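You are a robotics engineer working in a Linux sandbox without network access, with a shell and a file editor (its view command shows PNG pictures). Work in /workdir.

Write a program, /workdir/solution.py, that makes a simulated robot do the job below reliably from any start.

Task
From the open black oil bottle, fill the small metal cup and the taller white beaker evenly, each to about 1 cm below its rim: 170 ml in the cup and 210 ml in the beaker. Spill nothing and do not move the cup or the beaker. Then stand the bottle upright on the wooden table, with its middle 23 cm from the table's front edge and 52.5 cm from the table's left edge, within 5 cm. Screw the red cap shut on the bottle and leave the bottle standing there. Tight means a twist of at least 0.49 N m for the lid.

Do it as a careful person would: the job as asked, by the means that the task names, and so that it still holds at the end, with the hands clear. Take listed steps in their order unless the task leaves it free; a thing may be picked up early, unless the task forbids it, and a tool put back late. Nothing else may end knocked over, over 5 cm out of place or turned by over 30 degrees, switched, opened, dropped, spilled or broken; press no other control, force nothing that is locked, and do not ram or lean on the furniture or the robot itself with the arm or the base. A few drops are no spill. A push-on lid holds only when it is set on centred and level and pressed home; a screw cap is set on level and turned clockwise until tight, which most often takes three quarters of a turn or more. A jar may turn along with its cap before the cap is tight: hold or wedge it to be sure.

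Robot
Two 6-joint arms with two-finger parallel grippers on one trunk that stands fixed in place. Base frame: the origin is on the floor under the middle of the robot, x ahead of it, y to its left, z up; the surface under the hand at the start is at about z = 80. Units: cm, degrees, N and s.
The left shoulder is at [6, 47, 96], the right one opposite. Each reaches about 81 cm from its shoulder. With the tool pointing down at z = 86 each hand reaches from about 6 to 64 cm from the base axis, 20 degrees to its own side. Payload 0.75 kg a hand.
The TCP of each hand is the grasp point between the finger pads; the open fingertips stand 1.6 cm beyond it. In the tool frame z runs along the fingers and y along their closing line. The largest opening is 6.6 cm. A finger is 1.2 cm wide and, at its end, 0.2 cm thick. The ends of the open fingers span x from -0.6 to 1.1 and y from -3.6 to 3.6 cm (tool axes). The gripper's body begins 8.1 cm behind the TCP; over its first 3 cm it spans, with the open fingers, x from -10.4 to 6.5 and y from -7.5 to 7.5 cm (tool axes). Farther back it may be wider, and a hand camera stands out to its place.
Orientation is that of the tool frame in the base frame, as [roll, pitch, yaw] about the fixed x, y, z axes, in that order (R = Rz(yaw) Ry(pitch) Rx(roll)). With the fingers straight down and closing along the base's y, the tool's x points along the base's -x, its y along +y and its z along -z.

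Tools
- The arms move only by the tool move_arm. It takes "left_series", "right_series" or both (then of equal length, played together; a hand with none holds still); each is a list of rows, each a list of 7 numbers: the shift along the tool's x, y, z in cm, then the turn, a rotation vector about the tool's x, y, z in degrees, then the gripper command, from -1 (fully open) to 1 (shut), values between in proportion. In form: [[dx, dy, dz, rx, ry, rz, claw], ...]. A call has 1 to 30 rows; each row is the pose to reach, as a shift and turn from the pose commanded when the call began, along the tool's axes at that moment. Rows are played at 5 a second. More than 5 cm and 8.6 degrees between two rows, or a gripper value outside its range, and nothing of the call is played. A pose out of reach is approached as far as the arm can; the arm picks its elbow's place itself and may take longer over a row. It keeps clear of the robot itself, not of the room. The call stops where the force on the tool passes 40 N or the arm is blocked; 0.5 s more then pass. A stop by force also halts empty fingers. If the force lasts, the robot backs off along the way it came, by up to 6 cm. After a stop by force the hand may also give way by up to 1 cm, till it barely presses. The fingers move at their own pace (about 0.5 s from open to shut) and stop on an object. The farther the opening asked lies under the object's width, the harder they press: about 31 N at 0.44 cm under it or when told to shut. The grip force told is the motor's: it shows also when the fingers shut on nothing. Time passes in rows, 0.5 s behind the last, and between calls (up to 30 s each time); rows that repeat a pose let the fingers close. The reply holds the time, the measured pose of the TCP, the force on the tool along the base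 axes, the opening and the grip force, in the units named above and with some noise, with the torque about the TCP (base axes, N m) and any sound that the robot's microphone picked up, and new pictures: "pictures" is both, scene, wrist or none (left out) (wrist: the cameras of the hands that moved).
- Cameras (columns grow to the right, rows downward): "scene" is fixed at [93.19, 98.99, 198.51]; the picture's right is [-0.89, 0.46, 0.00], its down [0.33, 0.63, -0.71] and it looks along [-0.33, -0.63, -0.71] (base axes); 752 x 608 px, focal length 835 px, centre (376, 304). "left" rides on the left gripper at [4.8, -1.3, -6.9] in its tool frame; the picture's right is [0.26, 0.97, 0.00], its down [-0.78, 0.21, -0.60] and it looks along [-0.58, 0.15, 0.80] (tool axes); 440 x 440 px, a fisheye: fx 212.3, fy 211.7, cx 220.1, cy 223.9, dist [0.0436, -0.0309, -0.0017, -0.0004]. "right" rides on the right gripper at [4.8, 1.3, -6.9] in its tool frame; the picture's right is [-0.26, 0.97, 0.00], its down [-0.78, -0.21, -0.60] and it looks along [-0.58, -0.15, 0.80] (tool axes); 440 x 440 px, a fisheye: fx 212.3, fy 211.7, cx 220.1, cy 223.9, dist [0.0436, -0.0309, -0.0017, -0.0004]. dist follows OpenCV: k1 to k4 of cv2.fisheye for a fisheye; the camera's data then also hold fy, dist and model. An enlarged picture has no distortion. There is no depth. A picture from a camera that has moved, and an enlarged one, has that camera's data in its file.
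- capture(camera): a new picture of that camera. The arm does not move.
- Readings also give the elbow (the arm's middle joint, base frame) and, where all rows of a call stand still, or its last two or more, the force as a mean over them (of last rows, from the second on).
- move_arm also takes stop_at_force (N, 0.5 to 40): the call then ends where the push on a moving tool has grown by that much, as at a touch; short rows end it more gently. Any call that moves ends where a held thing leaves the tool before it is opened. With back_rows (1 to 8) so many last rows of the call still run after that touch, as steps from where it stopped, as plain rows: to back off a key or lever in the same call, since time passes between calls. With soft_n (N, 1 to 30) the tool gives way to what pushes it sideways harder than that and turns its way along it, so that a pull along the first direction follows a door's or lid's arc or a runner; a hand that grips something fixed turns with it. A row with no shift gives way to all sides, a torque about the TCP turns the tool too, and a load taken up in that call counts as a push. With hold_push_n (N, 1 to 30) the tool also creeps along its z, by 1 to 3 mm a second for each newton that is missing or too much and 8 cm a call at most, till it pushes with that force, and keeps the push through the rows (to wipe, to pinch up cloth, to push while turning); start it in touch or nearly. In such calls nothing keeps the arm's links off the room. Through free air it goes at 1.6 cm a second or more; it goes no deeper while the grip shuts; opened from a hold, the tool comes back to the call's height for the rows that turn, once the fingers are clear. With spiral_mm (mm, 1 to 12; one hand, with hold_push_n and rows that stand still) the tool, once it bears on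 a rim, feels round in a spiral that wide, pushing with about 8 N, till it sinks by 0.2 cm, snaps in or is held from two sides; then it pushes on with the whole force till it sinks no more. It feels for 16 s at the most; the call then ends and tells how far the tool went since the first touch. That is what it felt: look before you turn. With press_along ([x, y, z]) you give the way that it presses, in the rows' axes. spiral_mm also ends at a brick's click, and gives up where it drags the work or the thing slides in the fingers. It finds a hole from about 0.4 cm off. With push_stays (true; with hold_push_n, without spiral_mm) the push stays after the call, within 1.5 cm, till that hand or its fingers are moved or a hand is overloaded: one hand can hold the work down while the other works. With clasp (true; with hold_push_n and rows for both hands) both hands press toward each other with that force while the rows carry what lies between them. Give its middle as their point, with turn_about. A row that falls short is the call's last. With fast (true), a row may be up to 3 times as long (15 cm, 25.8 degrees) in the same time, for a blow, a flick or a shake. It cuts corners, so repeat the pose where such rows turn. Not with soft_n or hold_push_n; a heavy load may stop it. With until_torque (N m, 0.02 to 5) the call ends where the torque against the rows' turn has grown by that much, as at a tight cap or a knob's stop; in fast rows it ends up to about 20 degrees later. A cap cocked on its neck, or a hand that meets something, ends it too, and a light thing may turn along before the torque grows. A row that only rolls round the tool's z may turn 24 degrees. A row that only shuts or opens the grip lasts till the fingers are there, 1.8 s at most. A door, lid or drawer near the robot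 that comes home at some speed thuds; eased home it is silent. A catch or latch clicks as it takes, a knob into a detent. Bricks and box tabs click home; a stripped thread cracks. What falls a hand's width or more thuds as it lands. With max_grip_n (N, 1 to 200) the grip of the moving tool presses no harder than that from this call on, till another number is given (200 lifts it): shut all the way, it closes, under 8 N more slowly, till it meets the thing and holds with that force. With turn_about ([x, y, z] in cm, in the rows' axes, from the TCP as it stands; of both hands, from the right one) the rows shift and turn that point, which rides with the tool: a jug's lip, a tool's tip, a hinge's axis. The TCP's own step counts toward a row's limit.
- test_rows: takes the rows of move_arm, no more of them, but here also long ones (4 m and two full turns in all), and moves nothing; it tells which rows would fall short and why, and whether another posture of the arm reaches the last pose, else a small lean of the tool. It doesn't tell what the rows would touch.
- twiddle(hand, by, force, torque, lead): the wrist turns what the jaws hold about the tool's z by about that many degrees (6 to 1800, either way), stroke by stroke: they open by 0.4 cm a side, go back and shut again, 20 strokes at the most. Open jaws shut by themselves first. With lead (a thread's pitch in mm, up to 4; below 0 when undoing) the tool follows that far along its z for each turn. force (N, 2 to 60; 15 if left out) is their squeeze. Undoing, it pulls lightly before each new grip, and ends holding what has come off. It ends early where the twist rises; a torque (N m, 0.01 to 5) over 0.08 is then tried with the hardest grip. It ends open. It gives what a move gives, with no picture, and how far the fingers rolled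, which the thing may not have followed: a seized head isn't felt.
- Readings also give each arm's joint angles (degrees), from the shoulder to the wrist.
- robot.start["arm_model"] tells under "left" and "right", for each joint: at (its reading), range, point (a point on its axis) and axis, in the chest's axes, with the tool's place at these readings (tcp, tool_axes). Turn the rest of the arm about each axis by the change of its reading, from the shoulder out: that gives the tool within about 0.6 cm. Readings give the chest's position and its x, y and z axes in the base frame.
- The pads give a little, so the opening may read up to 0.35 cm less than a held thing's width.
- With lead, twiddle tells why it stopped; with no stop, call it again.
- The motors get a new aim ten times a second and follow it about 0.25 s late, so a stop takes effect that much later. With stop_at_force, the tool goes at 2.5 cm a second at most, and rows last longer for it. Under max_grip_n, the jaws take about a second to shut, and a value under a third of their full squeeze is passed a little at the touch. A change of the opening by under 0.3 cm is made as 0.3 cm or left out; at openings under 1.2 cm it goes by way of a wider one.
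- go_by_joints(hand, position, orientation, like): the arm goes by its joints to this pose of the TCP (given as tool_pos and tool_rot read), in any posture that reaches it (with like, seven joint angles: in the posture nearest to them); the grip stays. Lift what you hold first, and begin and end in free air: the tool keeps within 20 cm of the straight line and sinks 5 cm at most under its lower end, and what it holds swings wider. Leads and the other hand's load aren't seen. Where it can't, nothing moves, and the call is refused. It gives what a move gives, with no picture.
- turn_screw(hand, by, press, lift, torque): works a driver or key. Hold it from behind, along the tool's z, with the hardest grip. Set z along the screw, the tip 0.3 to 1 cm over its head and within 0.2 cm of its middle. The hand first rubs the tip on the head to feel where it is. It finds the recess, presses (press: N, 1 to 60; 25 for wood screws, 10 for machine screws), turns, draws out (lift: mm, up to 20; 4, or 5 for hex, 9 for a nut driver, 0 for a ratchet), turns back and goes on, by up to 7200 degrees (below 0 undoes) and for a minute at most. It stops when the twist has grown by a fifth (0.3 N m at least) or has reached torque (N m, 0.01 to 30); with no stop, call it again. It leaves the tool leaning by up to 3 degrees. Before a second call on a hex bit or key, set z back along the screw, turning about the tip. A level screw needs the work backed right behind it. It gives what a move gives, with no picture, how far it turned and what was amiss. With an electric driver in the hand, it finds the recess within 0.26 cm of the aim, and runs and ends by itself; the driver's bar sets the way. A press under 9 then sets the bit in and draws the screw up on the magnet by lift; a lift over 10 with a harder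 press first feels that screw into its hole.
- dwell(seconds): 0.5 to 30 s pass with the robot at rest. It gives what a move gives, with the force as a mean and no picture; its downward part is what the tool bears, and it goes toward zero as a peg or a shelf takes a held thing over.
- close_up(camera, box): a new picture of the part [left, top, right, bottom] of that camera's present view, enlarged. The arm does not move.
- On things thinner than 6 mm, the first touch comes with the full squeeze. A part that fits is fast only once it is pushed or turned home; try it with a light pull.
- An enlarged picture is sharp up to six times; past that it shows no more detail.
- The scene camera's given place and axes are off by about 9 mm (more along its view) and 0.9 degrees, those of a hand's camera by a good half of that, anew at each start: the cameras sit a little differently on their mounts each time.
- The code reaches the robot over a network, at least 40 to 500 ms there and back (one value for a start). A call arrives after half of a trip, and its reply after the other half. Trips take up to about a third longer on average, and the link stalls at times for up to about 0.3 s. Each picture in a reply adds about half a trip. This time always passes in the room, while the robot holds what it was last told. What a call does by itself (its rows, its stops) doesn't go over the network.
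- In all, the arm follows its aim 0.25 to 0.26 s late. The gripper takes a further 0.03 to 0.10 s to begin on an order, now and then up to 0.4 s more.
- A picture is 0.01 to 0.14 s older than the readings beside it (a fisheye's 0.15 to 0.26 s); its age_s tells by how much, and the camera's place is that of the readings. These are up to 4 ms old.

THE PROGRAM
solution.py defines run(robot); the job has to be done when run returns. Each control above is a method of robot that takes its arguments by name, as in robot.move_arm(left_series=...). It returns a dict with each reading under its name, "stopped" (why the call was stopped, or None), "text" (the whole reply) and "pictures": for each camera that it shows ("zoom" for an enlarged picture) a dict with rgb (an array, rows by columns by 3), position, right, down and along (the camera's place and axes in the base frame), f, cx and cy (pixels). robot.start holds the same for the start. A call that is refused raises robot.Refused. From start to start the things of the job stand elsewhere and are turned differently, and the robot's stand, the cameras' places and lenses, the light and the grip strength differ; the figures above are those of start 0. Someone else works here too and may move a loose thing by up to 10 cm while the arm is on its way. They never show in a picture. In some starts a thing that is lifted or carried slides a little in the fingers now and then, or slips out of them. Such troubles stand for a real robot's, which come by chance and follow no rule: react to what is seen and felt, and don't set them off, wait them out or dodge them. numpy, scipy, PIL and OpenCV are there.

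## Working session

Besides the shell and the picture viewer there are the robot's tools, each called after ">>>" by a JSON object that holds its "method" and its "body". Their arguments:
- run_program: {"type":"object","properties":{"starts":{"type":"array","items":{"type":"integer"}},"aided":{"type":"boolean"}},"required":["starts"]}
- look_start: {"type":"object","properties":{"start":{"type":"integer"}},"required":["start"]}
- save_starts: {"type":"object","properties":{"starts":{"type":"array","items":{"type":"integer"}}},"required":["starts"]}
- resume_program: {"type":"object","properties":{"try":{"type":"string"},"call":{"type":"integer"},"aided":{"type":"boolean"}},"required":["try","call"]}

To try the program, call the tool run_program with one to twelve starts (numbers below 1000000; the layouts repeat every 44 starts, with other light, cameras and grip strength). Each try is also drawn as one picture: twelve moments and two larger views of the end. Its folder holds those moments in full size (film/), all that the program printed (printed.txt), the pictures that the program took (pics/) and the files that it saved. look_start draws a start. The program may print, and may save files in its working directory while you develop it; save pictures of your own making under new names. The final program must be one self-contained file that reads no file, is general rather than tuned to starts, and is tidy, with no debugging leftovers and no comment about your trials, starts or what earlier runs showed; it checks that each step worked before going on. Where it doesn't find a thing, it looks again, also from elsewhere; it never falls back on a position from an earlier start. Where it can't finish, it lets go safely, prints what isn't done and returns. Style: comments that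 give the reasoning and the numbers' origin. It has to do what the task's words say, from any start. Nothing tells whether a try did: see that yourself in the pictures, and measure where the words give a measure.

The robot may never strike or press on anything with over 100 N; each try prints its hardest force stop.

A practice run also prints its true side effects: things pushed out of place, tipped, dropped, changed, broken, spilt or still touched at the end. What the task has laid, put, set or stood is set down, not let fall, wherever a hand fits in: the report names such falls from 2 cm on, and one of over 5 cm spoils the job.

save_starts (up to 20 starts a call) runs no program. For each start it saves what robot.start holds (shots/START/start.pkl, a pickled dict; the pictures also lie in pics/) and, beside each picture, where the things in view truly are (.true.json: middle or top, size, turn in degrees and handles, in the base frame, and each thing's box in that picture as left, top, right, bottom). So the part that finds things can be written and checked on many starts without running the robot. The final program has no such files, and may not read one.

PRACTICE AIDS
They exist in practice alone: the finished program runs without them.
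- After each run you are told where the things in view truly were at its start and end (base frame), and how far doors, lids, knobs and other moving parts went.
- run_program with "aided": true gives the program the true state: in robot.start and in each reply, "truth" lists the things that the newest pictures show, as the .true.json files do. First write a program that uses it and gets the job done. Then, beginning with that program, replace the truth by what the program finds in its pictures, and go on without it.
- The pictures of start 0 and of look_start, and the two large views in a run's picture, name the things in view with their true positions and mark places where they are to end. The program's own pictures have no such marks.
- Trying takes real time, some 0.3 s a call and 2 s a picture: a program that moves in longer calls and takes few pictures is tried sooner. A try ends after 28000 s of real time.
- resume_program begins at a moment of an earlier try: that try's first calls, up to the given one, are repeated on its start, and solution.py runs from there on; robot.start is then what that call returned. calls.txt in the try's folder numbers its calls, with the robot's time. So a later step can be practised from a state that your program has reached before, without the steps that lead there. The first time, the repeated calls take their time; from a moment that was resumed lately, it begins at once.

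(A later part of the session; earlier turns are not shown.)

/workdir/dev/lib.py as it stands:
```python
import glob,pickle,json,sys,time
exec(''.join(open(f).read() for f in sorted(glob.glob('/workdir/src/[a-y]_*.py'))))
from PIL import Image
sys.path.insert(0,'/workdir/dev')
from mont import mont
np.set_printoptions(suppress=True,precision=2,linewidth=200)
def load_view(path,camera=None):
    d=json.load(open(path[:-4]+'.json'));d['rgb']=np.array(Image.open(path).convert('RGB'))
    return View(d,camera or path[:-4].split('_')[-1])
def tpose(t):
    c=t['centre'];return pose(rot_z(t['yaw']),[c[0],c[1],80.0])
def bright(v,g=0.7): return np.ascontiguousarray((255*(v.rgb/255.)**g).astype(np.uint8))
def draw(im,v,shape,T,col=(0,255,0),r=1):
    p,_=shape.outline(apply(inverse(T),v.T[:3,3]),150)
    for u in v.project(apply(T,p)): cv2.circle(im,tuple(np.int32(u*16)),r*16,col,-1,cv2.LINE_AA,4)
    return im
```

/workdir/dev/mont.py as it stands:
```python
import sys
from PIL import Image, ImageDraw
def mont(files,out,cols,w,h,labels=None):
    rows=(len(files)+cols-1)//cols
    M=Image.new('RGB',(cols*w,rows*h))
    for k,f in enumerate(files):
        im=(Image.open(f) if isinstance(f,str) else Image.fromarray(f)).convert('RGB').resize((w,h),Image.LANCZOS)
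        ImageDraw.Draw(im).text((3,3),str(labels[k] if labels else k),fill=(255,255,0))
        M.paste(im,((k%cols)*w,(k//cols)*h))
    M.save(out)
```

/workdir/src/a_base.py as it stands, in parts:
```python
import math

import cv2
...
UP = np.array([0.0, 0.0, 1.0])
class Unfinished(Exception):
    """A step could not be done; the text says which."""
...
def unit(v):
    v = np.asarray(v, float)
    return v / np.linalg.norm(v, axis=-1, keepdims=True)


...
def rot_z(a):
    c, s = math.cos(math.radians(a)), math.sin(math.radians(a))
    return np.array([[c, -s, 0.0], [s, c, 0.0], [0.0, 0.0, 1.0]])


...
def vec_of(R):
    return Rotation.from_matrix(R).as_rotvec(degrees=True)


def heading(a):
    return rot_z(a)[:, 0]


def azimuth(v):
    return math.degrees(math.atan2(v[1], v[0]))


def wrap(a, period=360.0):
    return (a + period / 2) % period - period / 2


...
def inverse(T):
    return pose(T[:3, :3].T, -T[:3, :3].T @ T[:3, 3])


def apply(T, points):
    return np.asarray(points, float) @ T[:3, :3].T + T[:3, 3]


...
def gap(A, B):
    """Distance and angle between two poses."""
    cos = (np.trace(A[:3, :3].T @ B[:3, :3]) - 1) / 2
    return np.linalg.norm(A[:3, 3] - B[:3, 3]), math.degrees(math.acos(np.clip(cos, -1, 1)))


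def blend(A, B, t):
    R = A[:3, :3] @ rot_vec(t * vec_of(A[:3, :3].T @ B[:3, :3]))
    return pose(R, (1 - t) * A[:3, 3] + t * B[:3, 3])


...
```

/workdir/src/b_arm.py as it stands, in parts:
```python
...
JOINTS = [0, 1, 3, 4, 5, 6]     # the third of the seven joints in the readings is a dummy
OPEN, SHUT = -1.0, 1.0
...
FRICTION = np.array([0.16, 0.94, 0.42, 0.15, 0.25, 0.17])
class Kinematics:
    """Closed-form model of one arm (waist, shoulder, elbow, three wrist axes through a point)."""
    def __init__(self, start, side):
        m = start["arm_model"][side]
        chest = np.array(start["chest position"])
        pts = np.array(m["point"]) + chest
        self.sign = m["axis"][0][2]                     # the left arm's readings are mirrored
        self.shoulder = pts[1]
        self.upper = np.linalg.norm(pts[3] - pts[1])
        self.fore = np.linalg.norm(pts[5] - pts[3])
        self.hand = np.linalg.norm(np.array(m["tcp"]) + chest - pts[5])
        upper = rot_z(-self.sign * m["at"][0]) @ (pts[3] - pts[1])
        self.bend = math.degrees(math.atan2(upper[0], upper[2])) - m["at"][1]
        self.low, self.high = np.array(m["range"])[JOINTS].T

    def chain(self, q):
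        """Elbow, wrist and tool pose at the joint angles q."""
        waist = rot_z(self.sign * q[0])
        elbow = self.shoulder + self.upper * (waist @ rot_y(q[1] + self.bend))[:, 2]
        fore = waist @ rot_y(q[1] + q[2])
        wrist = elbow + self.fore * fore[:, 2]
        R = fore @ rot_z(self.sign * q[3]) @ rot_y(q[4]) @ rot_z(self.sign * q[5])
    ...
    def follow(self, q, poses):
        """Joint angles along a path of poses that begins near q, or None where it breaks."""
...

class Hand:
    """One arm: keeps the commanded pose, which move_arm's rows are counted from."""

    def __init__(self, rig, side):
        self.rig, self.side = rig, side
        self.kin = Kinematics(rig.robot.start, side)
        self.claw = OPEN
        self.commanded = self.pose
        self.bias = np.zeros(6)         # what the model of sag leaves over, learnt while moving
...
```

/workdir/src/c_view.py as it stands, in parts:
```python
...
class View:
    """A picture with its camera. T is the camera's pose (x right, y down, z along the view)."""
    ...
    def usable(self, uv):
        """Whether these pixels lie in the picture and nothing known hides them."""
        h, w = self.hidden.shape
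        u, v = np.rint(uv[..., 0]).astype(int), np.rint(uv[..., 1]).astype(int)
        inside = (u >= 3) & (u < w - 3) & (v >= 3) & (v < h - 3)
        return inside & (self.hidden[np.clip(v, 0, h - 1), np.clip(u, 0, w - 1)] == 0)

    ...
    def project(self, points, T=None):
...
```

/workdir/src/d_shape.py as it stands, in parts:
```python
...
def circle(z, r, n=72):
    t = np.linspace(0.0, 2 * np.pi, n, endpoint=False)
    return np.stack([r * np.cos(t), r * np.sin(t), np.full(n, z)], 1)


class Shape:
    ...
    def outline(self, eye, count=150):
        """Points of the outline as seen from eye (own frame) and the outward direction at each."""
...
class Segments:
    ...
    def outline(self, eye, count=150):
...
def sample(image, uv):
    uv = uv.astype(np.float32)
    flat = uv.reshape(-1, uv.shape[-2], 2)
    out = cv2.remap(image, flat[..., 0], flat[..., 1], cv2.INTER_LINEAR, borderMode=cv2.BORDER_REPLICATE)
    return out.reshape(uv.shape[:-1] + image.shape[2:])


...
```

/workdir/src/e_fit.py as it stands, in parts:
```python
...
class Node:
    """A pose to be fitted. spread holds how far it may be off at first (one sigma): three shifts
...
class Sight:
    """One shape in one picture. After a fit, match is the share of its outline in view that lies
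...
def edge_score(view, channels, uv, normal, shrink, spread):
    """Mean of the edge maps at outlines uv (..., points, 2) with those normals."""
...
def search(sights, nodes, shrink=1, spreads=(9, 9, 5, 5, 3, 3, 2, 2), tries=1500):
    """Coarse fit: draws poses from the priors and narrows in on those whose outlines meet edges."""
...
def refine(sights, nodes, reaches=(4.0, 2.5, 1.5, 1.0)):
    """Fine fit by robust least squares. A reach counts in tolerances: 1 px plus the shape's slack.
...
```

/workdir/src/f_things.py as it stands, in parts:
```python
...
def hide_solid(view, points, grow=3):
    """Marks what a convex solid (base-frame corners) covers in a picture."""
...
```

View /workdir/m.png

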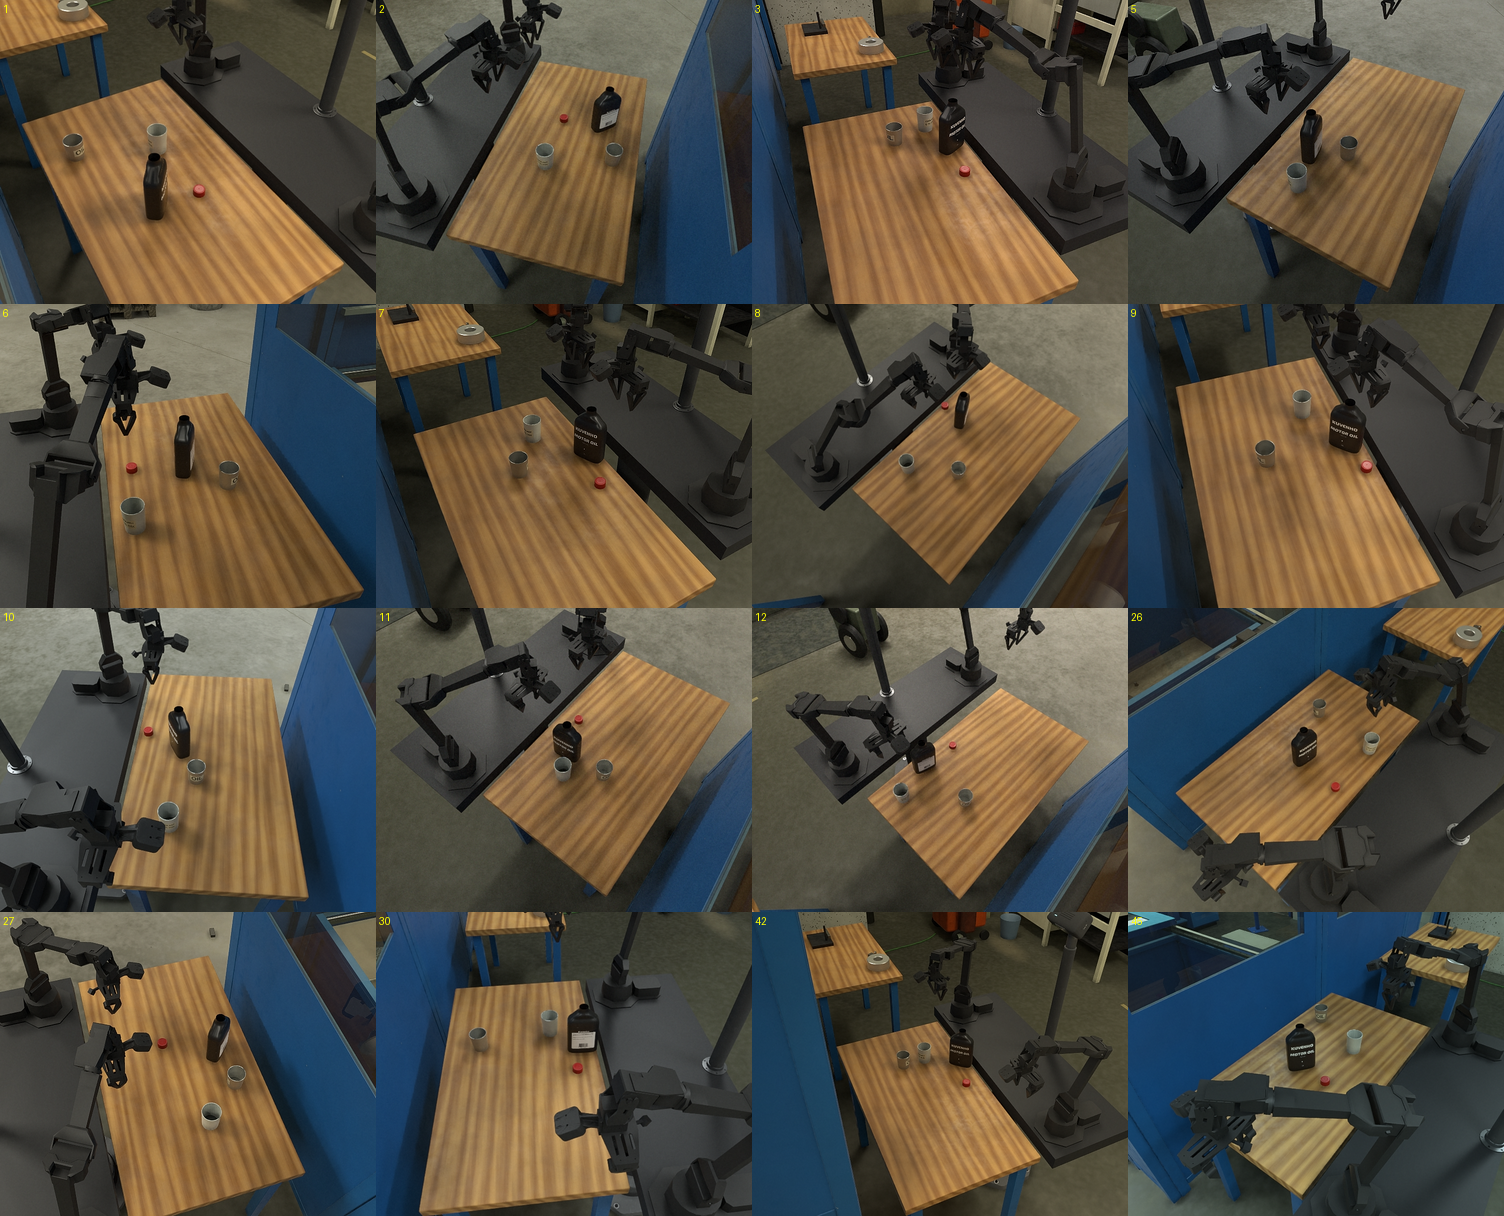

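```bash
cd /workdir; python3 - <<'EOF'
s=open('src/b_arm.py').read()
a=s.index('class Hand:')
head=s[:a]
head=head.replace('''        self.low, self.high = np.array(m["range"])[JOINTS].T
''','''        self.low, self.high = np.array(m["range"])[JOINTS].T

    def moved(self, offset, shift):
        """This arm with its joints' zeros off by offset and its base by shift."""
        kin = copy.copy(self)
        kin.shoulder, kin.low, kin.high = self.shoulder + shift, self.low + offset, self.high + offset
        return kin
''')
open('src/b_arm.py','w').write(head.rstrip()+'\n\n\n')
s=open('src/a_base.py').read().replace('import math\n','import copy\nimport math\n',1)
open('src/a_base.py','w').write(s)
EOF
cat > src/g_hand.py <<'EOF'
# ---------------------------------------------------------------------------------------------
# Moving the hands
# ---------------------------------------------------------------------------------------------

class Hand:
    """One arm. Its readings lie some degrees from the truth, nearly all of it a fixed offset in
    each joint. Those are fitted to what its camera sees, and joints and pose have them added."""

    def __init__(self, rig, side):
        self.rig, self.side = rig, side
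        self.nominal = self.kin = Kinematics(rig.robot.start, side)
        self.errors = np.zeros(9)       # six joint offsets and the base's shift in the scene's frame
        self.fixes = []                 # (joint readings, camera pose as seen, its weight)
        self.claw = OPEN
        self.commanded = self.read_pose     # move_arm's rows count from this
        self.bias = np.zeros(6)         # what the model of sag leaves over, learnt while moving
        self.load = 0.0                 # kg in the fingers
        self.held = None                # the thing in the fingers, and its pose in the tool's frame
        self.grasp = np.eye(4)
        self.mount = inverse(self.read_pose) @ View(rig.robot.start["pictures"][side], side).given

    def reading(self, name):
        return self.rig.last[f"{self.side}_{name}"]

    @property
    def read_pose(self):
        R = Rotation.from_euler("xyz", self.reading("tool_rot"), degrees=True).as_matrix()
        return pose(R, self.reading("tool_pos"))

    @property
    def read_joints(self):
        """The joint readings are rounded to 0.1 degree; the tool's pose gives them finer."""
        q = np.array(self.reading("joint angles"))[JOINTS]
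        finer = self.nominal.follow(q, [self.read_pose])
        return finer[0] if finer and np.abs(finer[0] - q).max() < 0.3 else q

    @property
    def joints(self):
        return self.read_joints + self.errors[:6]

    @property
    def pose(self):
        return self.kin.chain(self.joints)[2]

    @property
    def opening(self):
        return self.reading("opening")

    def add_fix(self, camera, covariance):
        """Takes in that the camera is now seen at this pose (covariance: shift in cm and turn in
        degrees, base axes). Fixed offsets leave about 0.15 cm and 0.25 degrees unexplained."""
        covariance = covariance + np.diag([0.15] * 3 + [0.25] * 3) ** 2
        self.fixes.append((self.read_joints, camera, np.linalg.cholesky(np.linalg.inv(covariance)).T))

        def misses(errors):
            kin, out = self.nominal.moved(errors[:6], errors[6:]), [errors / ERROR_SPREAD]
            for age, (q, seen, weight) in enumerate(reversed(self.fixes[-8:])):
                T = kin.chain(q + errors[:6])[2] @ self.mount
                miss = np.concatenate([T[:3, 3] - seen[:3, 3], vec_of(T[:3, :3] @ seen[:3, :3].T)])
                out.append(weight @ miss * (1.0 if age else 2.0))   # the newest is the nearest
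            return np.concatenate(out)

        self.errors = least_squares(misses, self.errors, loss="soft_l1", f_scale=2.0).x
        self.kin = self.nominal.moved(self.errors[:6], self.errors[6:])

    def play(self, poses, claw=None, **options):
        """Commands the poses (as readings), one a row. Returns why the robot stopped, or None."""
        if claw is not None:
            self.claw = claw
        for i in range(0, len(poses), 30):
            part, lag = poses[i:i + 30], inverse(self.read_pose) @ self.commanded
            steps = [inverse(self.commanded) @ T for T in part]
            rows = [[*map(float, D[:3, 3]), *map(float, vec_of(D[:3, :3])), float(self.claw)]
                    for D in steps]
            reply = self.rig.call("move_arm", **{f"{self.side}_series": rows}, **options)
            if reply["stopped"]:
                self.commanded = self.read_pose @ lag
                return reply["stopped"]
            self.commanded = part[-1]
        return None

    def sag(self, q):
        """How far the joints' commands must lie beyond q for gravity. The factors (degrees per
        cm of lever) come from comparing commands with readings in free air, with and without load."""
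        elbow, wrist, T = self.kin.chain(q)
        out = heading(self.kin.sign * q[0])
        upper, fore = (elbow - self.kin.shoulder) @ out, (wrist - elbow) @ out
        hand = (T[:3, 3] - wrist) @ out
        sag = np.zeros(6)
        sag[1] = -0.1 - 0.035 * upper - 0.021 * fore - 0.008 * hand
        sag[2] = -0.013 * fore - 0.005 * hand
        sag[1] -= self.load * 0.017 * (upper + fore + hand)
        sag[2] -= self.load * 0.008 * (fore + hand)
        return sag + self.bias

    def order(self, q, slack=0.0):
        """The command that brings the arm to q; slack is the way each joint is going."""
        return self.nominal.chain(q - self.errors[:6] + self.sag(q) + slack * FRICTION)[2]

    def move(self, path, speed=12.0, spin=25.0, rest=True, learn=True, **options):
        """Moves along a path of poses, with a soft start and end (at most speed cm/s and spin
        degrees/s). Each joint's command leads by its friction band in the way it goes, and with
        rest returns to the band's middle, where the joint doesn't creep."""
        knots = [self.pose] + list(path)
        cost = [max(d / speed, a / spin, 1e-6) for d, a in map(gap, knots[:-1], knots[1:])]
        ends = np.concatenate([[0.0], np.cumsum(cost)])
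        n = max(1, math.ceil(ends[-1] * 5 * math.pi / 2))
        poses = []
        for i in range(1, n + 1):
            t = ends[-1] * (1 - math.cos(math.pi * i / n)) / 2
            k = min(np.searchsorted(ends, t, side="right") - 1, len(cost) - 1)
            poses.append(blend(knots[k], knots[k + 1], (t - ends[k]) / cost[k]))
        joints = self.kin.follow(self.joints, [knots[0]] + poses)
        if joints is None:
            raise Unfinished(f"the {self.side} arm has no way to where it should go")
        slack, commands = np.zeros(6), []
        for before, q in zip(joints, joints[1:]):
            slack = np.clip(slack + (q - before) / 0.08, -1.0, 1.0)
            commands.append(self.order(q, slack))
        if rest:
            commands += [commands[-1]] * 2 + [self.order(joints[-1])]
        stopped = self.play(commands, **options)
        if learn and not stopped:
            # Only a joint that has surely left its band tells how well the sag was foreseen.
            moved = (np.abs(slack) > 0.9) & (np.abs(joints[-1] - joints[max(0, n - 8)]) > 0.6)
            self.bias = np.clip(self.bias + 0.5 * moved * (joints[-1] - self.joints), -1.5, 1.5)
        return stopped

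    def settle(self, T, within=0.15, tries=3, **options):
        """Corrects until the hand is at T."""
        for _ in range(tries):
            d, a = gap(self.pose, T)
            if d < within and a < 5 * within:
                break
            stopped = self.move([T], speed=4.0, spin=12.0, **options)
            if stopped:
                return stopped
        return None

    def jump(self, q):
        """Goes by the joints to the posture q."""
        T = self.order(q)
        like = np.zeros(7)
        like[JOINTS] = q - self.errors[:6]
        angles = Rotation.from_matrix(T[:3, :3]).as_euler("xyz", degrees=True)
        reply = self.rig.call("go_by_joints", hand=self.side, position=T[:3, 3].tolist(),
                              orientation=angles.tolist(), like=like.tolist())
        self.commanded = self.read_pose if reply["stopped"] else T
        return reply["stopped"]

    def grip(self, claw, rows=1, **options):
        return self.play([self.commanded] * rows, claw=claw, **options)

    def balls(self):
        return body_balls(self.kin, self.joints, self.opening)


class Rig:
    """The robot with its newest readings."""

    def __init__(self, robot):
        self.robot = robot
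        self.last = dict(robot.start)
        self.left, self.right = Hand(self, "left"), Hand(self, "right")
        self.hands = (self.right, self.left)

    def call(self, name, **arguments):
        reply = getattr(self.robot, name)(**arguments)
        self.last.update(reply)
        return reply

    def other(self, hand):
        return self.left if hand is self.right else self.right

    def look(self, camera):
        return View(self.call("capture", camera=camera)["pictures"][camera], camera)

    def zoom(self, view, points, margin=0.2, most=6.0):
        """An enlarged picture of the part of a camera's view that holds the points."""
        uv = view.project(points)
        size = np.array(view.rgb.shape[1::-1], float)
        middle = (uv.min(0) + uv.max(0)) / 2
        share = np.clip(((uv.max(0) - uv.min(0)) * (1 + 2 * margin) / size).max(), 1 / most, 0.9)
        half = size * share / 2
        middle = np.clip(middle, half, size - half)
        box = [float(v) for v in (*(middle - half), *(middle + half))]
        near = View(self.call("close_up", camera=view.camera, box=box)["pictures"]["zoom"], view.camera)
        near.T = view.T @ inverse(view.given) @ near.given
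        return near


EOF
cat >> src/b_arm.py <<'EOF'
# One sigma of the six joint offsets (degrees), and of the arm's place in the scene camera's frame (cm).
ERROR_SPREAD = np.array([1.2, 1.2, 1.2, 2.5, 1.5, 2.5, 1.5, 1.5, 0.6])

# The gripper as balls (x, y, z, radius in tool axes): wrist and motor, the fingers' rails, the
# camera, and the block opposite the camera. Their bounds are those given for the gripper's body.
GRIPPER_BALLS = np.array(
    [[0, 0, -20, 4.5], [0, 0, -16, 4.2], [0, 0, -12, 4.0]]
    + [[x, y, -9.6, 2.2] for x in (-1.5, 1.5) for y in (-5.6, -2.8, 0.0, 2.8, 5.6)]
    + [[4.6, 0, -8.8, 2.4], [4.2, 0, -12, 2.4], [-5, 0, -12, 3.0], [-7.8, 0, -10.5, 3.2], [-8.2, 0, -13.5, 3.2]])
# One finger, with y from its pad.
FINGER_BALLS = np.array([[0.3, 0.2, 1.1, 0.6], [0.3, 0.45, -0.3, 0.8], [0.2, 0.9, -2.0, 1.2],
                         [0.9, 1.6, -4.3, 1.6], [-0.9, 1.5, -4.5, 1.5], [1.0, 1.8, -6.5, 1.9],
                         [-1.0, 1.8, -6.5, 1.9]])


def hand_balls(opening):
    finger = FINGER_BALLS + [0, opening / 2, 0, 0]
    return np.concatenate([GRIPPER_BALLS, finger, finger * [1, -1, 1, 1]])


def placed(T, balls):
    return np.column_stack([apply(T, balls[:, :3]), balls[:, 3]])


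def body_balls(kin, q, opening):
    """The whole arm as balls in the base frame: five each for upper arm and forearm, then the hand."""
    elbow, wrist, T = kin.chain(q)
    t = np.linspace(0.0, 0.8, 5)[:, None]
    links = np.concatenate([kin.shoulder + t * (elbow - kin.shoulder), elbow + t * (wrist - elbow)])
    return np.concatenate([np.column_stack([links, [5.5, 5, 5, 5, 5.5, 6, 5.5, 4.5, 4.5, 4.5]]),
                           placed(T, hand_balls(opening))])


EOF
cat > src/h_find.py <<'EOF'
# ---------------------------------------------------------------------------------------------
# Finding the table and the things on it
# ---------------------------------------------------------------------------------------------

def hide_balls(view, balls, grow=0.0):
    """Marks what balls (base frame) cover in a picture."""
    ring = circle(0.0, 1.0, 16)
    for ball in balls:
        to = ball[:3] - view.T[:3, 3]
        if to @ view.T[:3, 2] > ball[3] + grow:
            side = unit(np.cross(to, [0.01, 0.02, 1.0]))
            rim = ball[:3] + (ball[3] + grow) * ring @ np.array([side, np.cross(unit(to), side), to])
            cv2.fillConvexPoly(view.hidden, np.clip(view.project(rim), -3000, 3000).astype(np.int32), 1)
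    view.maps.clear()


def grid(xs, ys, z):
    return np.stack(np.meshgrid(xs, ys, [z], indexing="ij"), -1)[:, :, 0]


def ramp(x, zero, one):
    return np.clip((x - zero) / (one - zero), 0.0, 1.0)


def rough_table(view):
    """The table's pose, by laying its rectangle over the orange of the picture seen from above."""
    xs, ys = np.arange(0.0, 120.0), np.arange(-110.0, 110.0)
    uv = view.project(grid(xs, ys, TABLE_Z))
    r, _, b = np.moveaxis(sample(cv2.GaussianBlur(view.pixels, (0, 0), 1.5), uv), 2, 0)
    # Wood has less than 0.55 as much blue as red; floor, robot and wall have 0.7 or more.
    wood = ((2 * ramp(b / (r + 1), 0.72, 0.58) * ramp(r, 40, 70) - 1) * view.usable(uv)).astype(np.float32)
    border = 5
    mask = np.pad(np.ones((int(TABLE_DEPTH), int(TABLE_WIDTH)), np.float32), border, constant_values=-1)
    score = cv2.matchTemplate(wood, mask, cv2.TM_CCORR)
    i, j = np.unravel_index(score.argmax(), score.shape)
    if score[i, j] < 0.2 * TABLE_DEPTH * TABLE_WIDTH:
        return None
    return pose(None, [xs[i] + (mask.shape[0] - 1) / 2, ys[j] + (mask.shape[1] - 1) / 2, TABLE_Z])


def wood_colour(view, table):
    uv = view.project(apply(table, grid(np.linspace(-27, 27, 28), np.linspace(-50, 50, 50), 0.0)))
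    colours = sample(view.pixels, uv)[view.usable(uv)]
    return np.median(colours, 0) if len(colours) else np.median(view.pixels, (0, 1))


# How much a colour, as a share of the wood's in each channel, looks like each thing. Anything
# grey has well over the wood's share of blue; the cap has about half its share of green.
def looks_black(c):
    return ramp(c[..., 2] / c[..., 0], 1.1, 1.35) * (0.4 + 0.6 * ramp(c[..., 0], 0.55, 0.35))


def looks_grey(c):
    return ramp(c[..., 2] / c[..., 0], 1.03, 1.25) * ramp(c[..., 0], 0.15, 0.35)


def looks_red(c):
    return ramp(c[..., 1] / c[..., 0], 0.9, 0.7)


class Thing:
    """A thing of the job. T is its pose as last seen (origin under its middle), or None."""

    def __init__(self, name, shape, looks, round_=True):
        self.name, self.shape, self.looks, self.round = name, shape, looks, round_
        self.T = None

    @property
    def place(self):
        return self.T[:3, 3]

    @property
    def top(self):
        return apply(self.T, [0.0, 0.0, self.shape.height])

    def standing(self, T, shift, turn=0.0):
        """A node for it standing on the table near T."""
        return Node(T, (shift, shift, 0, 0, 0, 0 if self.round else turn))

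    def corners(self, T=None):
        """Few points whose hull is nearly the thing."""
        rings = [r[::len(r) // 8] for r in self.shape.rings]
        return apply(self.T if T is None else T, np.concatenate(rings if self.round else rings[2::3]))


def candidates(view, thing, table, near=None, reach=0.0):
    """Poses on the table where outline and colour speak for the thing, best first, with scores."""
    colours = (cv2.GaussianBlur(view.pixels, (0, 0), 1.0) + 3) / (wood_colour(view, table) + 3)
    likeness = np.where(view.hidden, 0.3, thing.looks(colours)).astype(np.float32)
    shape, found, step = thing.shape, [], 0.6
    tile = grid(np.arange(-7.2, 7.3, step), np.arange(-7.2, 7.3, step), 0.0).reshape(-1, 1, 3)
    for middle in apply(table, grid(np.arange(-22.5, 23, 15), np.arange(-45, 46, 15), 0.0)).reshape(-1, 3):
        if near is not None and np.abs(middle - near)[:2].max() > reach + 7.5:
            continue
        ppcm = view.f[0] / np.linalg.norm(middle - view.T[:3, 3])
        inside = shape.middle + np.outer(np.linspace(-0.4, 0.45, 8), UP * shape.height)
        colour = sample(likeness, view.project(middle + tile + inside)).mean(1)
        spots = middle + tile[colour > 0.25]
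        for yaw in [0.0] if thing.round else np.arange(0.0, 180.0, 10.0):
            if not len(spots):
                break
            T = pose(rot_z(yaw), middle)
            points, outward = shape.outline(apply(inverse(T), view.T[:3, 3]), 48)
            normal = unit(view.project(apply(T, points + 0.01 * outward)) - view.project(apply(T, points)))
            uv = view.project(spots + points @ T[:3, :3].T)
            score = edge_score(view, shape.channels, uv, normal, 1, max(2, round(step * ppcm)))
            score += 0.4 * colour[colour > 0.25]
            found += [(score[k], pose(T[:3, :3], spots[k, 0])) for k in np.argsort(-score)[:40:4]]
    best = []
    for score, T in sorted(found, key=lambda f: -f[0]):
        if near is None or np.linalg.norm(T[:2, 3] - near[:2]) <= reach:
            if all(gap(T, other)[0] > 4.0 for _, other in best):
                best.append((score, T))
        if len(best) == 3:
            break
    return best


EOF
cat > dev/t_find.py <<'EOF'
exec(open('/workdir/dev/lib.py').read())
class R: pass
for i in list(range(48))+[88,89]:
    t0=time.time()
    r=R();r.start=pickle.load(open(f'shots/{i}/start.pkl','rb'));rig=Rig(r)
    v=View(r.start['pictures']['scene'],'scene')
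    TR={}
    for c in ['left','right','scene']:
        for t in json.load(open(f'shots/{i}/pics/000_{c}.true.json'))['things']: TR[t['name']]=t
    for h in rig.hands: hide_balls(v,h.balls(),2.0)
    T=rough_table(v)
    cam=Node(v.given,(.55,.55,1.4,.55,.55,.55),axes=v.given[:3,:3]);tb=Node(T,(2,2,0,0,0,.2))
    s=Sight(v,cam,TABLE,tb,0.1,300)
    search([s],[cam,tb]);refine([s],[cam,tb])
    tt=TR.get('long wooden table',{}).get('top')
    off=tb.T[:3,3]-tt if tt else np.zeros(3)
    out=f"{i} tab {off[:2]} m{s.match:.2f} s{s.shown:.2f}"
    for n,th in (('motor oil bottle',Thing('b',BOTTLE,looks_black,False)),('coolant beaker',Thing('k',BEAKER,looks_grey)),('oil cup',Thing('c',CUP,looks_grey)),('lid',Thing('l',CAP,looks_red))):
        c=candidates(v,th,tb.T)
        t=TR.get(n);out+=' | '+th.name
        for sc,T in c:
            d=np.linalg.norm((T[:3,3]-off-t['centre'])[:2]) if t else 99
            out+=f" {sc:.2f}"+(f"*{d:.1f}" if d<3 else '')
            if d<3 and not th.round: out+=f"/{wrap(azimuth(T[:3,0])-t['yaw'],180):.0f}"
        if th.name=='b': hide_solid(v,th.corners(c[0][1]),1)
    print(out,f'{time.time()-t0:.1f}')
EOF
python3 dev/t_find.py
```

```text
0 tab [-0.65  1.39] m1.00 s0.88 | b 1.02*0.4/-4 0.68 0.63 | k 1.12*0.1 0.92 0.72 | c 1.04 0.97*0.5 0.79 | l 1.03*0.3 0.47 0.40 1.7
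1 tab [ 0.47 -1.77] m1.00 s0.81 | b 0.98*0.7/-2 0.75 0.74 | k 1.11*0.4 0.97 0.61 | c 1.01*0.6 0.97 0.77 | l 0.97 0.41 0.37 1.6
2 tab [-0.13  0.65] m1.00 s1.00 | b 1.02*0.4/-3 0.64 0.56 | k 1.14*0.3 1.03 0.69 | c 1.09 1.05*0.1 0.68 | l 1.14*0.3 0.40 0.38 1.7
3 tab [ 1.08 -0.55] m0.90 s0.80 | b 0.94*0.1/1 0.67 0.63 | k 1.16*0.1 0.94 0.87 | c 1.01*0.3 1.01 0.82 | l 0.90*0.6 0.40 0.39 2.1
4 tab [-1.53 -0.26] m0.99 s0.53 | b 0.92*0.3/-3 0.59 0.58 | k 1.15*0.6 1.09 0.75 | c 1.17*0.3 1.05 0.73 | l 1.16*0.3 0.40 0.39 2.0
5 tab [0.56 0.23] m1.00 s1.00 | b 0.97*0.4/-1 0.67 0.62 | k 1.11*0.0 0.95 0.66 | c 1.03*0.1 0.94 0.69 | l 0.46 0.43*1.1 0.39 1.8
6 tab [ 0.53 -1.86] m1.00 s0.62 | b 0.82*0.4/3 0.61 0.59 | k 1.21*0.2 1.02 0.70 | c 1.10*0.1 1.10 0.76 | l 1.17*0.3 0.43 0.41 1.9
7 tab [-0.41 -0.66] m0.91 s0.78 | b 0.85*0.4/4 0.64 0.58 | k 1.10*0.5 0.86 0.68 | c 1.00 0.91*0.2 0.71 | l 1.10*0.5 0.42 0.39 1.7
8 tab [0.37 1.07] m1.00 s0.93 | b 1.13*0.1/3 0.75 0.63 | k 1.03 1.02*0.2 0.64 | c 1.04*0.2 0.91 0.64 | l 1.02*0.3 0.43 0.37 1.5
9 tab [ 0.72 -1.46] m0.92 s0.80 | b 0.93*0.5/6 0.62 0.61 | k 1.14*0.3 1.01 0.73 | c 1.10*0.4 1.01 0.74 | l 0.88*0.3 0.41 0.40 1.6
10 tab [-0.84 -1.38] m1.00 s0.86 | b 0.99*0.4/4 0.67 0.64 | k 1.02 0.75 0.73 | c 1.05*0.3 0.77 0.75 | l 1.16*0.4 0.44 0.44 1.7
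11 tab [1.03 0.11] m1.00 s1.00 | b 0.99*0.2/6 0.65 0.57 | k 1.03 0.95*0.2 0.69 | c 1.11*0.2 0.88 0.65 | l 1.11*0.4 0.45 0.42 1.4
12 tab [ 2.27 -0.  ] m0.96 s1.00 | b 0.87*0.5/-5 0.76 0.70 | k 1.10 0.97*0.3 0.78 | c 1.14*0.1 0.86 0.81 | l 1.20 0.50 0.43 1.4
13 tab [-0.15  0.98] m0.90 s0.73 | b 0.78*0.5/-13 0.70 0.59 | k 1.08*0.3 0.94 0.67 | c 1.00 0.99*0.3 0.77 | l 1.13*0.4 0.39 0.38 1.4
14 tab [0.41 0.08] m1.00 s1.00 | b 1.10*0.6/-4 0.66 0.62 | k 1.07 1.01*0.2 0.67 | c 1.09*0.3 0.93 0.73 | l 1.21*0.4 0.49 0.40 1.5
15 tab [-1.2   0.43] m1.00 s0.96 | b 0.99*0.1/1 0.61 0.52 | k 1.03*0.3 0.97 0.67 | c 1.03*0.1 0.93 0.63 | l 1.09*0.4 0.38 0.37 1.3
16 tab [ 0.31 -0.37] m1.00 s0.77 | b 0.94*0.1/-5 0.63 0.62 | k 1.17*0.3 1.11 0.79 | c 1.17*0.3 1.06 0.85 | l 1.10*0.3 0.45 0.43 1.7
17 tab [1.39 0.73] m0.93 s0.77 | b 0.86*0.3/-2 0.62 0.59 | k 1.14*0.1 0.85 0.60 | c 1.01 0.92*0.4 0.70 | l 0.96*0.3 0.42 0.41 1.8
18 tab [0.26 1.83] m0.98 s0.93 | b 1.05*0.3/5 0.64 0.64 | k 1.12*0.4 1.01 0.75 | c 1.07*0.3 1.03 0.79 | l 1.17*0.3 0.45 0.44 1.8
19 tab [ 1.48 -1.01] m0.94 s1.00 | b 0.94*0.3/-1 0.65 0.65 | k 1.07*0.2 0.99 0.70 | c 1.02*0.3 0.92 0.73 | l 1.03*0.5 0.43 0.37 1.6
20 tab [-0.53 -0.5 ] m1.00 s0.93 | b 0.99*0.3/3 0.67 0.65 | k 1.17*0.3 1.06 0.69 | c 1.13*0.1 1.06 0.89 | l 1.11*0.3 0.46 0.44 1.7
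21 tab [0.49 0.48] m1.00 s1.00 | b 1.08*0.1/-2 0.57 0.53 | k 1.09*0.3 1.01 0.70 | c 1.06*0.0 1.01 0.59 | l 1.15*0.3 0.42 0.40 1.5
22 tab [-1.17  0.17] m1.00 s0.92 | b 1.04*0.2/7 0.61 0.61 | k 1.17*0.2 1.02 0.72 | c 1.06*0.2 1.03 0.74 | l 1.24*0.3 0.51 0.46 1.8
23 tab [-1.13 -1.58] m0.92 s0.80 | b 0.82*0.3/5 0.65 0.62 | k 1.12*0.2 0.81 0.72 | c 1.00 0.86*0.2 0.74 | l 1.09*0.3 0.44 0.43 1.8
24 tab [-0.47 -1.25] m1.00 s0.96 | b 0.98*0.2/5 0.61 0.60 | k 1.00 0.99*0.2 0.71 | c 1.02*0.7 0.88 0.78 | l 1.12*0.3 0.41 0.40 1.6
25 tab [-1.47  0.01] m1.00 s0.96 | b 1.03*0.3/3 0.69 0.68 | k 1.05 0.73 0.71*0.6 | c 1.08*0.2 0.71 0.69 | l 1.10*0.3 0.41 0.39 1.6
26 tab [0. 0.] m1.00 s0.67 | b 1.06*0.8/0 0.60 0.56 | k 1.17*0.3 0.99 0.68 | c 1.11 1.09*0.7 0.75 | l 1.16*0.8 0.45 0.38 1.8
27 tab [-1.15 -0.35] m1.00 s0.66 | b 0.95*0.4/1 0.59 0.59 | k 1.08 1.07*0.2 0.72 | c 1.13*0.3 0.94 0.73 | l 0.97*0.4 0.41 0.38 1.9
28 tab [0.17 2.65] m0.93 s1.00 | b 0.94*0.4/5 0.69 0.61 | k 1.18*0.2 0.99 0.69 | c 1.08 1.04*0.3 0.76 | l 0.85*0.6 0.44 0.39 1.6
29 tab [0.7 1.1] m0.98 s0.91 | b 1.00*0.2/-1 0.79 0.62 | k 0.91*0.1 0.90 0.68 | c 0.95*0.2 0.87 0.70 | l 0.87*0.3 0.42 0.39 1.5
30 tab [-0.45 -1.49] m0.89 s0.85 | b 0.94*0.2/3 0.68 0.66 | k 1.11*0.4 1.04 0.66 | c 1.05*0.1 1.02 0.72 | l 1.17 0.42 0.40 2.1
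31 tab [ 0.67 -1.08] m0.92 s0.79 | b 0.91*0.3/2 0.71 0.60 | k 0.99 0.92*0.0 0.66 | c 1.02*0.3 0.86 0.67 | l 0.89*0.3 0.43 0.41 1.6
32 tab [-0.84  1.25] m1.00 s0.85 | b 0.96*0.4/4 0.60 0.59 | k 1.17*0.0 0.99 0.60 | c 1.10 1.03*0.4 0.73 | l 1.17*0.3 0.47 0.44 1.6
33 tab [0.37 0.28] m0.92 s0.75 | b 0.91*0.1/2 0.68 0.64 | k 1.11*0.0 0.79 0.66 | c 0.98 0.86*0.4 0.72 | l 0.97*0.4 0.42 0.41 1.7
34 tab [0.88 0.36] m1.00 s1.00 | b 1.02*0.2/1 0.65 0.64 | k 1.15*0.2 1.03 0.70 | c 1.06*0.1 1.03 0.69 | l 1.00*0.3 0.39 0.38 2.1
35 tab [-0.58  0.79] m1.00 s0.99 | b 0.99*0.3/1 0.73 0.58 | k 1.04*0.1 0.99 0.66 | c 1.03*0.2 0.92 0.56 | l 1.20*0.3 0.39 0.38 1.7
36 tab [-0.91 -1.67] m1.00 s0.85 | b 0.99*0.2/2 0.60 0.60 | k 1.08*0.5 0.96 0.69 | c 1.04*0.2 1.00 0.74 | l 1.06*0.3 0.45 0.38 2.0
37 tab [2.33 0.08] m1.00 s0.92 | b 1.00*0.4/2 0.60 0.58 | k 1.17*0.1 0.95 0.60 | c 1.05 0.99*0.6 0.75 | l 1.07*0.5 0.47 0.42 2.0
38 tab [-0.99  0.08] m0.92 s0.80 | b 0.91*0.1/1 0.62 0.59 | k 1.16*0.2 0.87 0.64 | c 1.01 0.90*0.4 0.65 | l 0.97*0.3 0.42 0.41 1.9
39 tab [-2.3   0.22] m1.00 s0.86 | b 0.95*0.6/2 0.62 0.59 | k 1.19*0.2 1.00 0.72 | c 1.13*0.2 1.06 0.74 | l 1.15*0.3 0.41 0.40 1.7
40 tab [0.28 0.05] m0.98 s0.80 | b 0.85 0.84*0.8/-7 0.73 | k 1.21*0.3 1.05 0.64 | c 1.14*0.2 1.09 0.84 | l 0.43 0.39 0.37 2.0
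41 tab [ 1.18 -3.44] m1.00 s0.82 | b 1.05*1.1/1 0.60 0.58 | k 1.15*1.0 0.95 0.66 | c 1.02*0.6 0.98 0.72 | l 0.80*1.4 0.41 0.40 2.0
42 tab [-0.69  1.12] m0.93 s1.00 | b 0.93*0.3/-7 0.67 0.67 | k 1.14*0.6 0.87 0.70 | c 1.06 0.98*0.5 0.75 | l 1.22*0.3 0.43 0.41 1.4
43 tab [-2.36 -0.2 ] m0.95 s0.84 | b 1.06*0.9/-4 0.62 0.61 | k 1.11*0.6 1.06 0.74 | c 1.11*0.6 1.02 0.83 | l 1.22*0.7 0.46 0.45 1.9
44 tab [-2.85 -1.49] m0.98 s0.92 | b 1.01*0.4/-4 0.71 0.63 | k 1.15*0.7 0.83 0.75 | c 1.04 0.93*0.7 0.82 | l 1.05*0.3 0.47 0.43 1.7
45 tab [ 2.72 -0.53] m0.89 s0.60 | b 1.11*1.1/-2 0.65 0.62 | k 1.13*1.0 0.99 0.72 | c 1.06*1.0 1.04 0.78 | l 0.49 0.47 0.44 2.4
46 tab [-1.44 -0.69] m1.00 s0.63 | b 0.86*0.2/7 0.66 0.60 | k 1.05*0.3 1.03 0.64 | c 1.13*0.1 0.89 0.73 | l 0.53*0.3 0.42 0.40 2.1
47 tab [-0.86  1.25] m0.93 s0.75 | b 0.93*0.1/1 0.66 0.61 | k 1.19*0.2 1.01 0.82 | c 1.05 1.05*0.2 0.86 | l 1.06*0.3 0.42 0.41 1.7
88 tab [0.06 1.13] m1.00 s0.87 | b 1.04*0.2/-4 0.64 0.57 | k 1.12*0.1 0.96 0.64 | c 1.06 1.05*0.1 0.72 | l 0.83*0.3 0.42 0.40 1.8
89 tab [ 0.55 -0.2 ] m1.00 s0.81 | b 0.96*0.2/-2 0.63 0.60 | k 1.15*0.2 1.02 0.70 | c 1.12*0.2 1.03 0.73 | l 1.14*0.4 0.46 0.42 2.0
```

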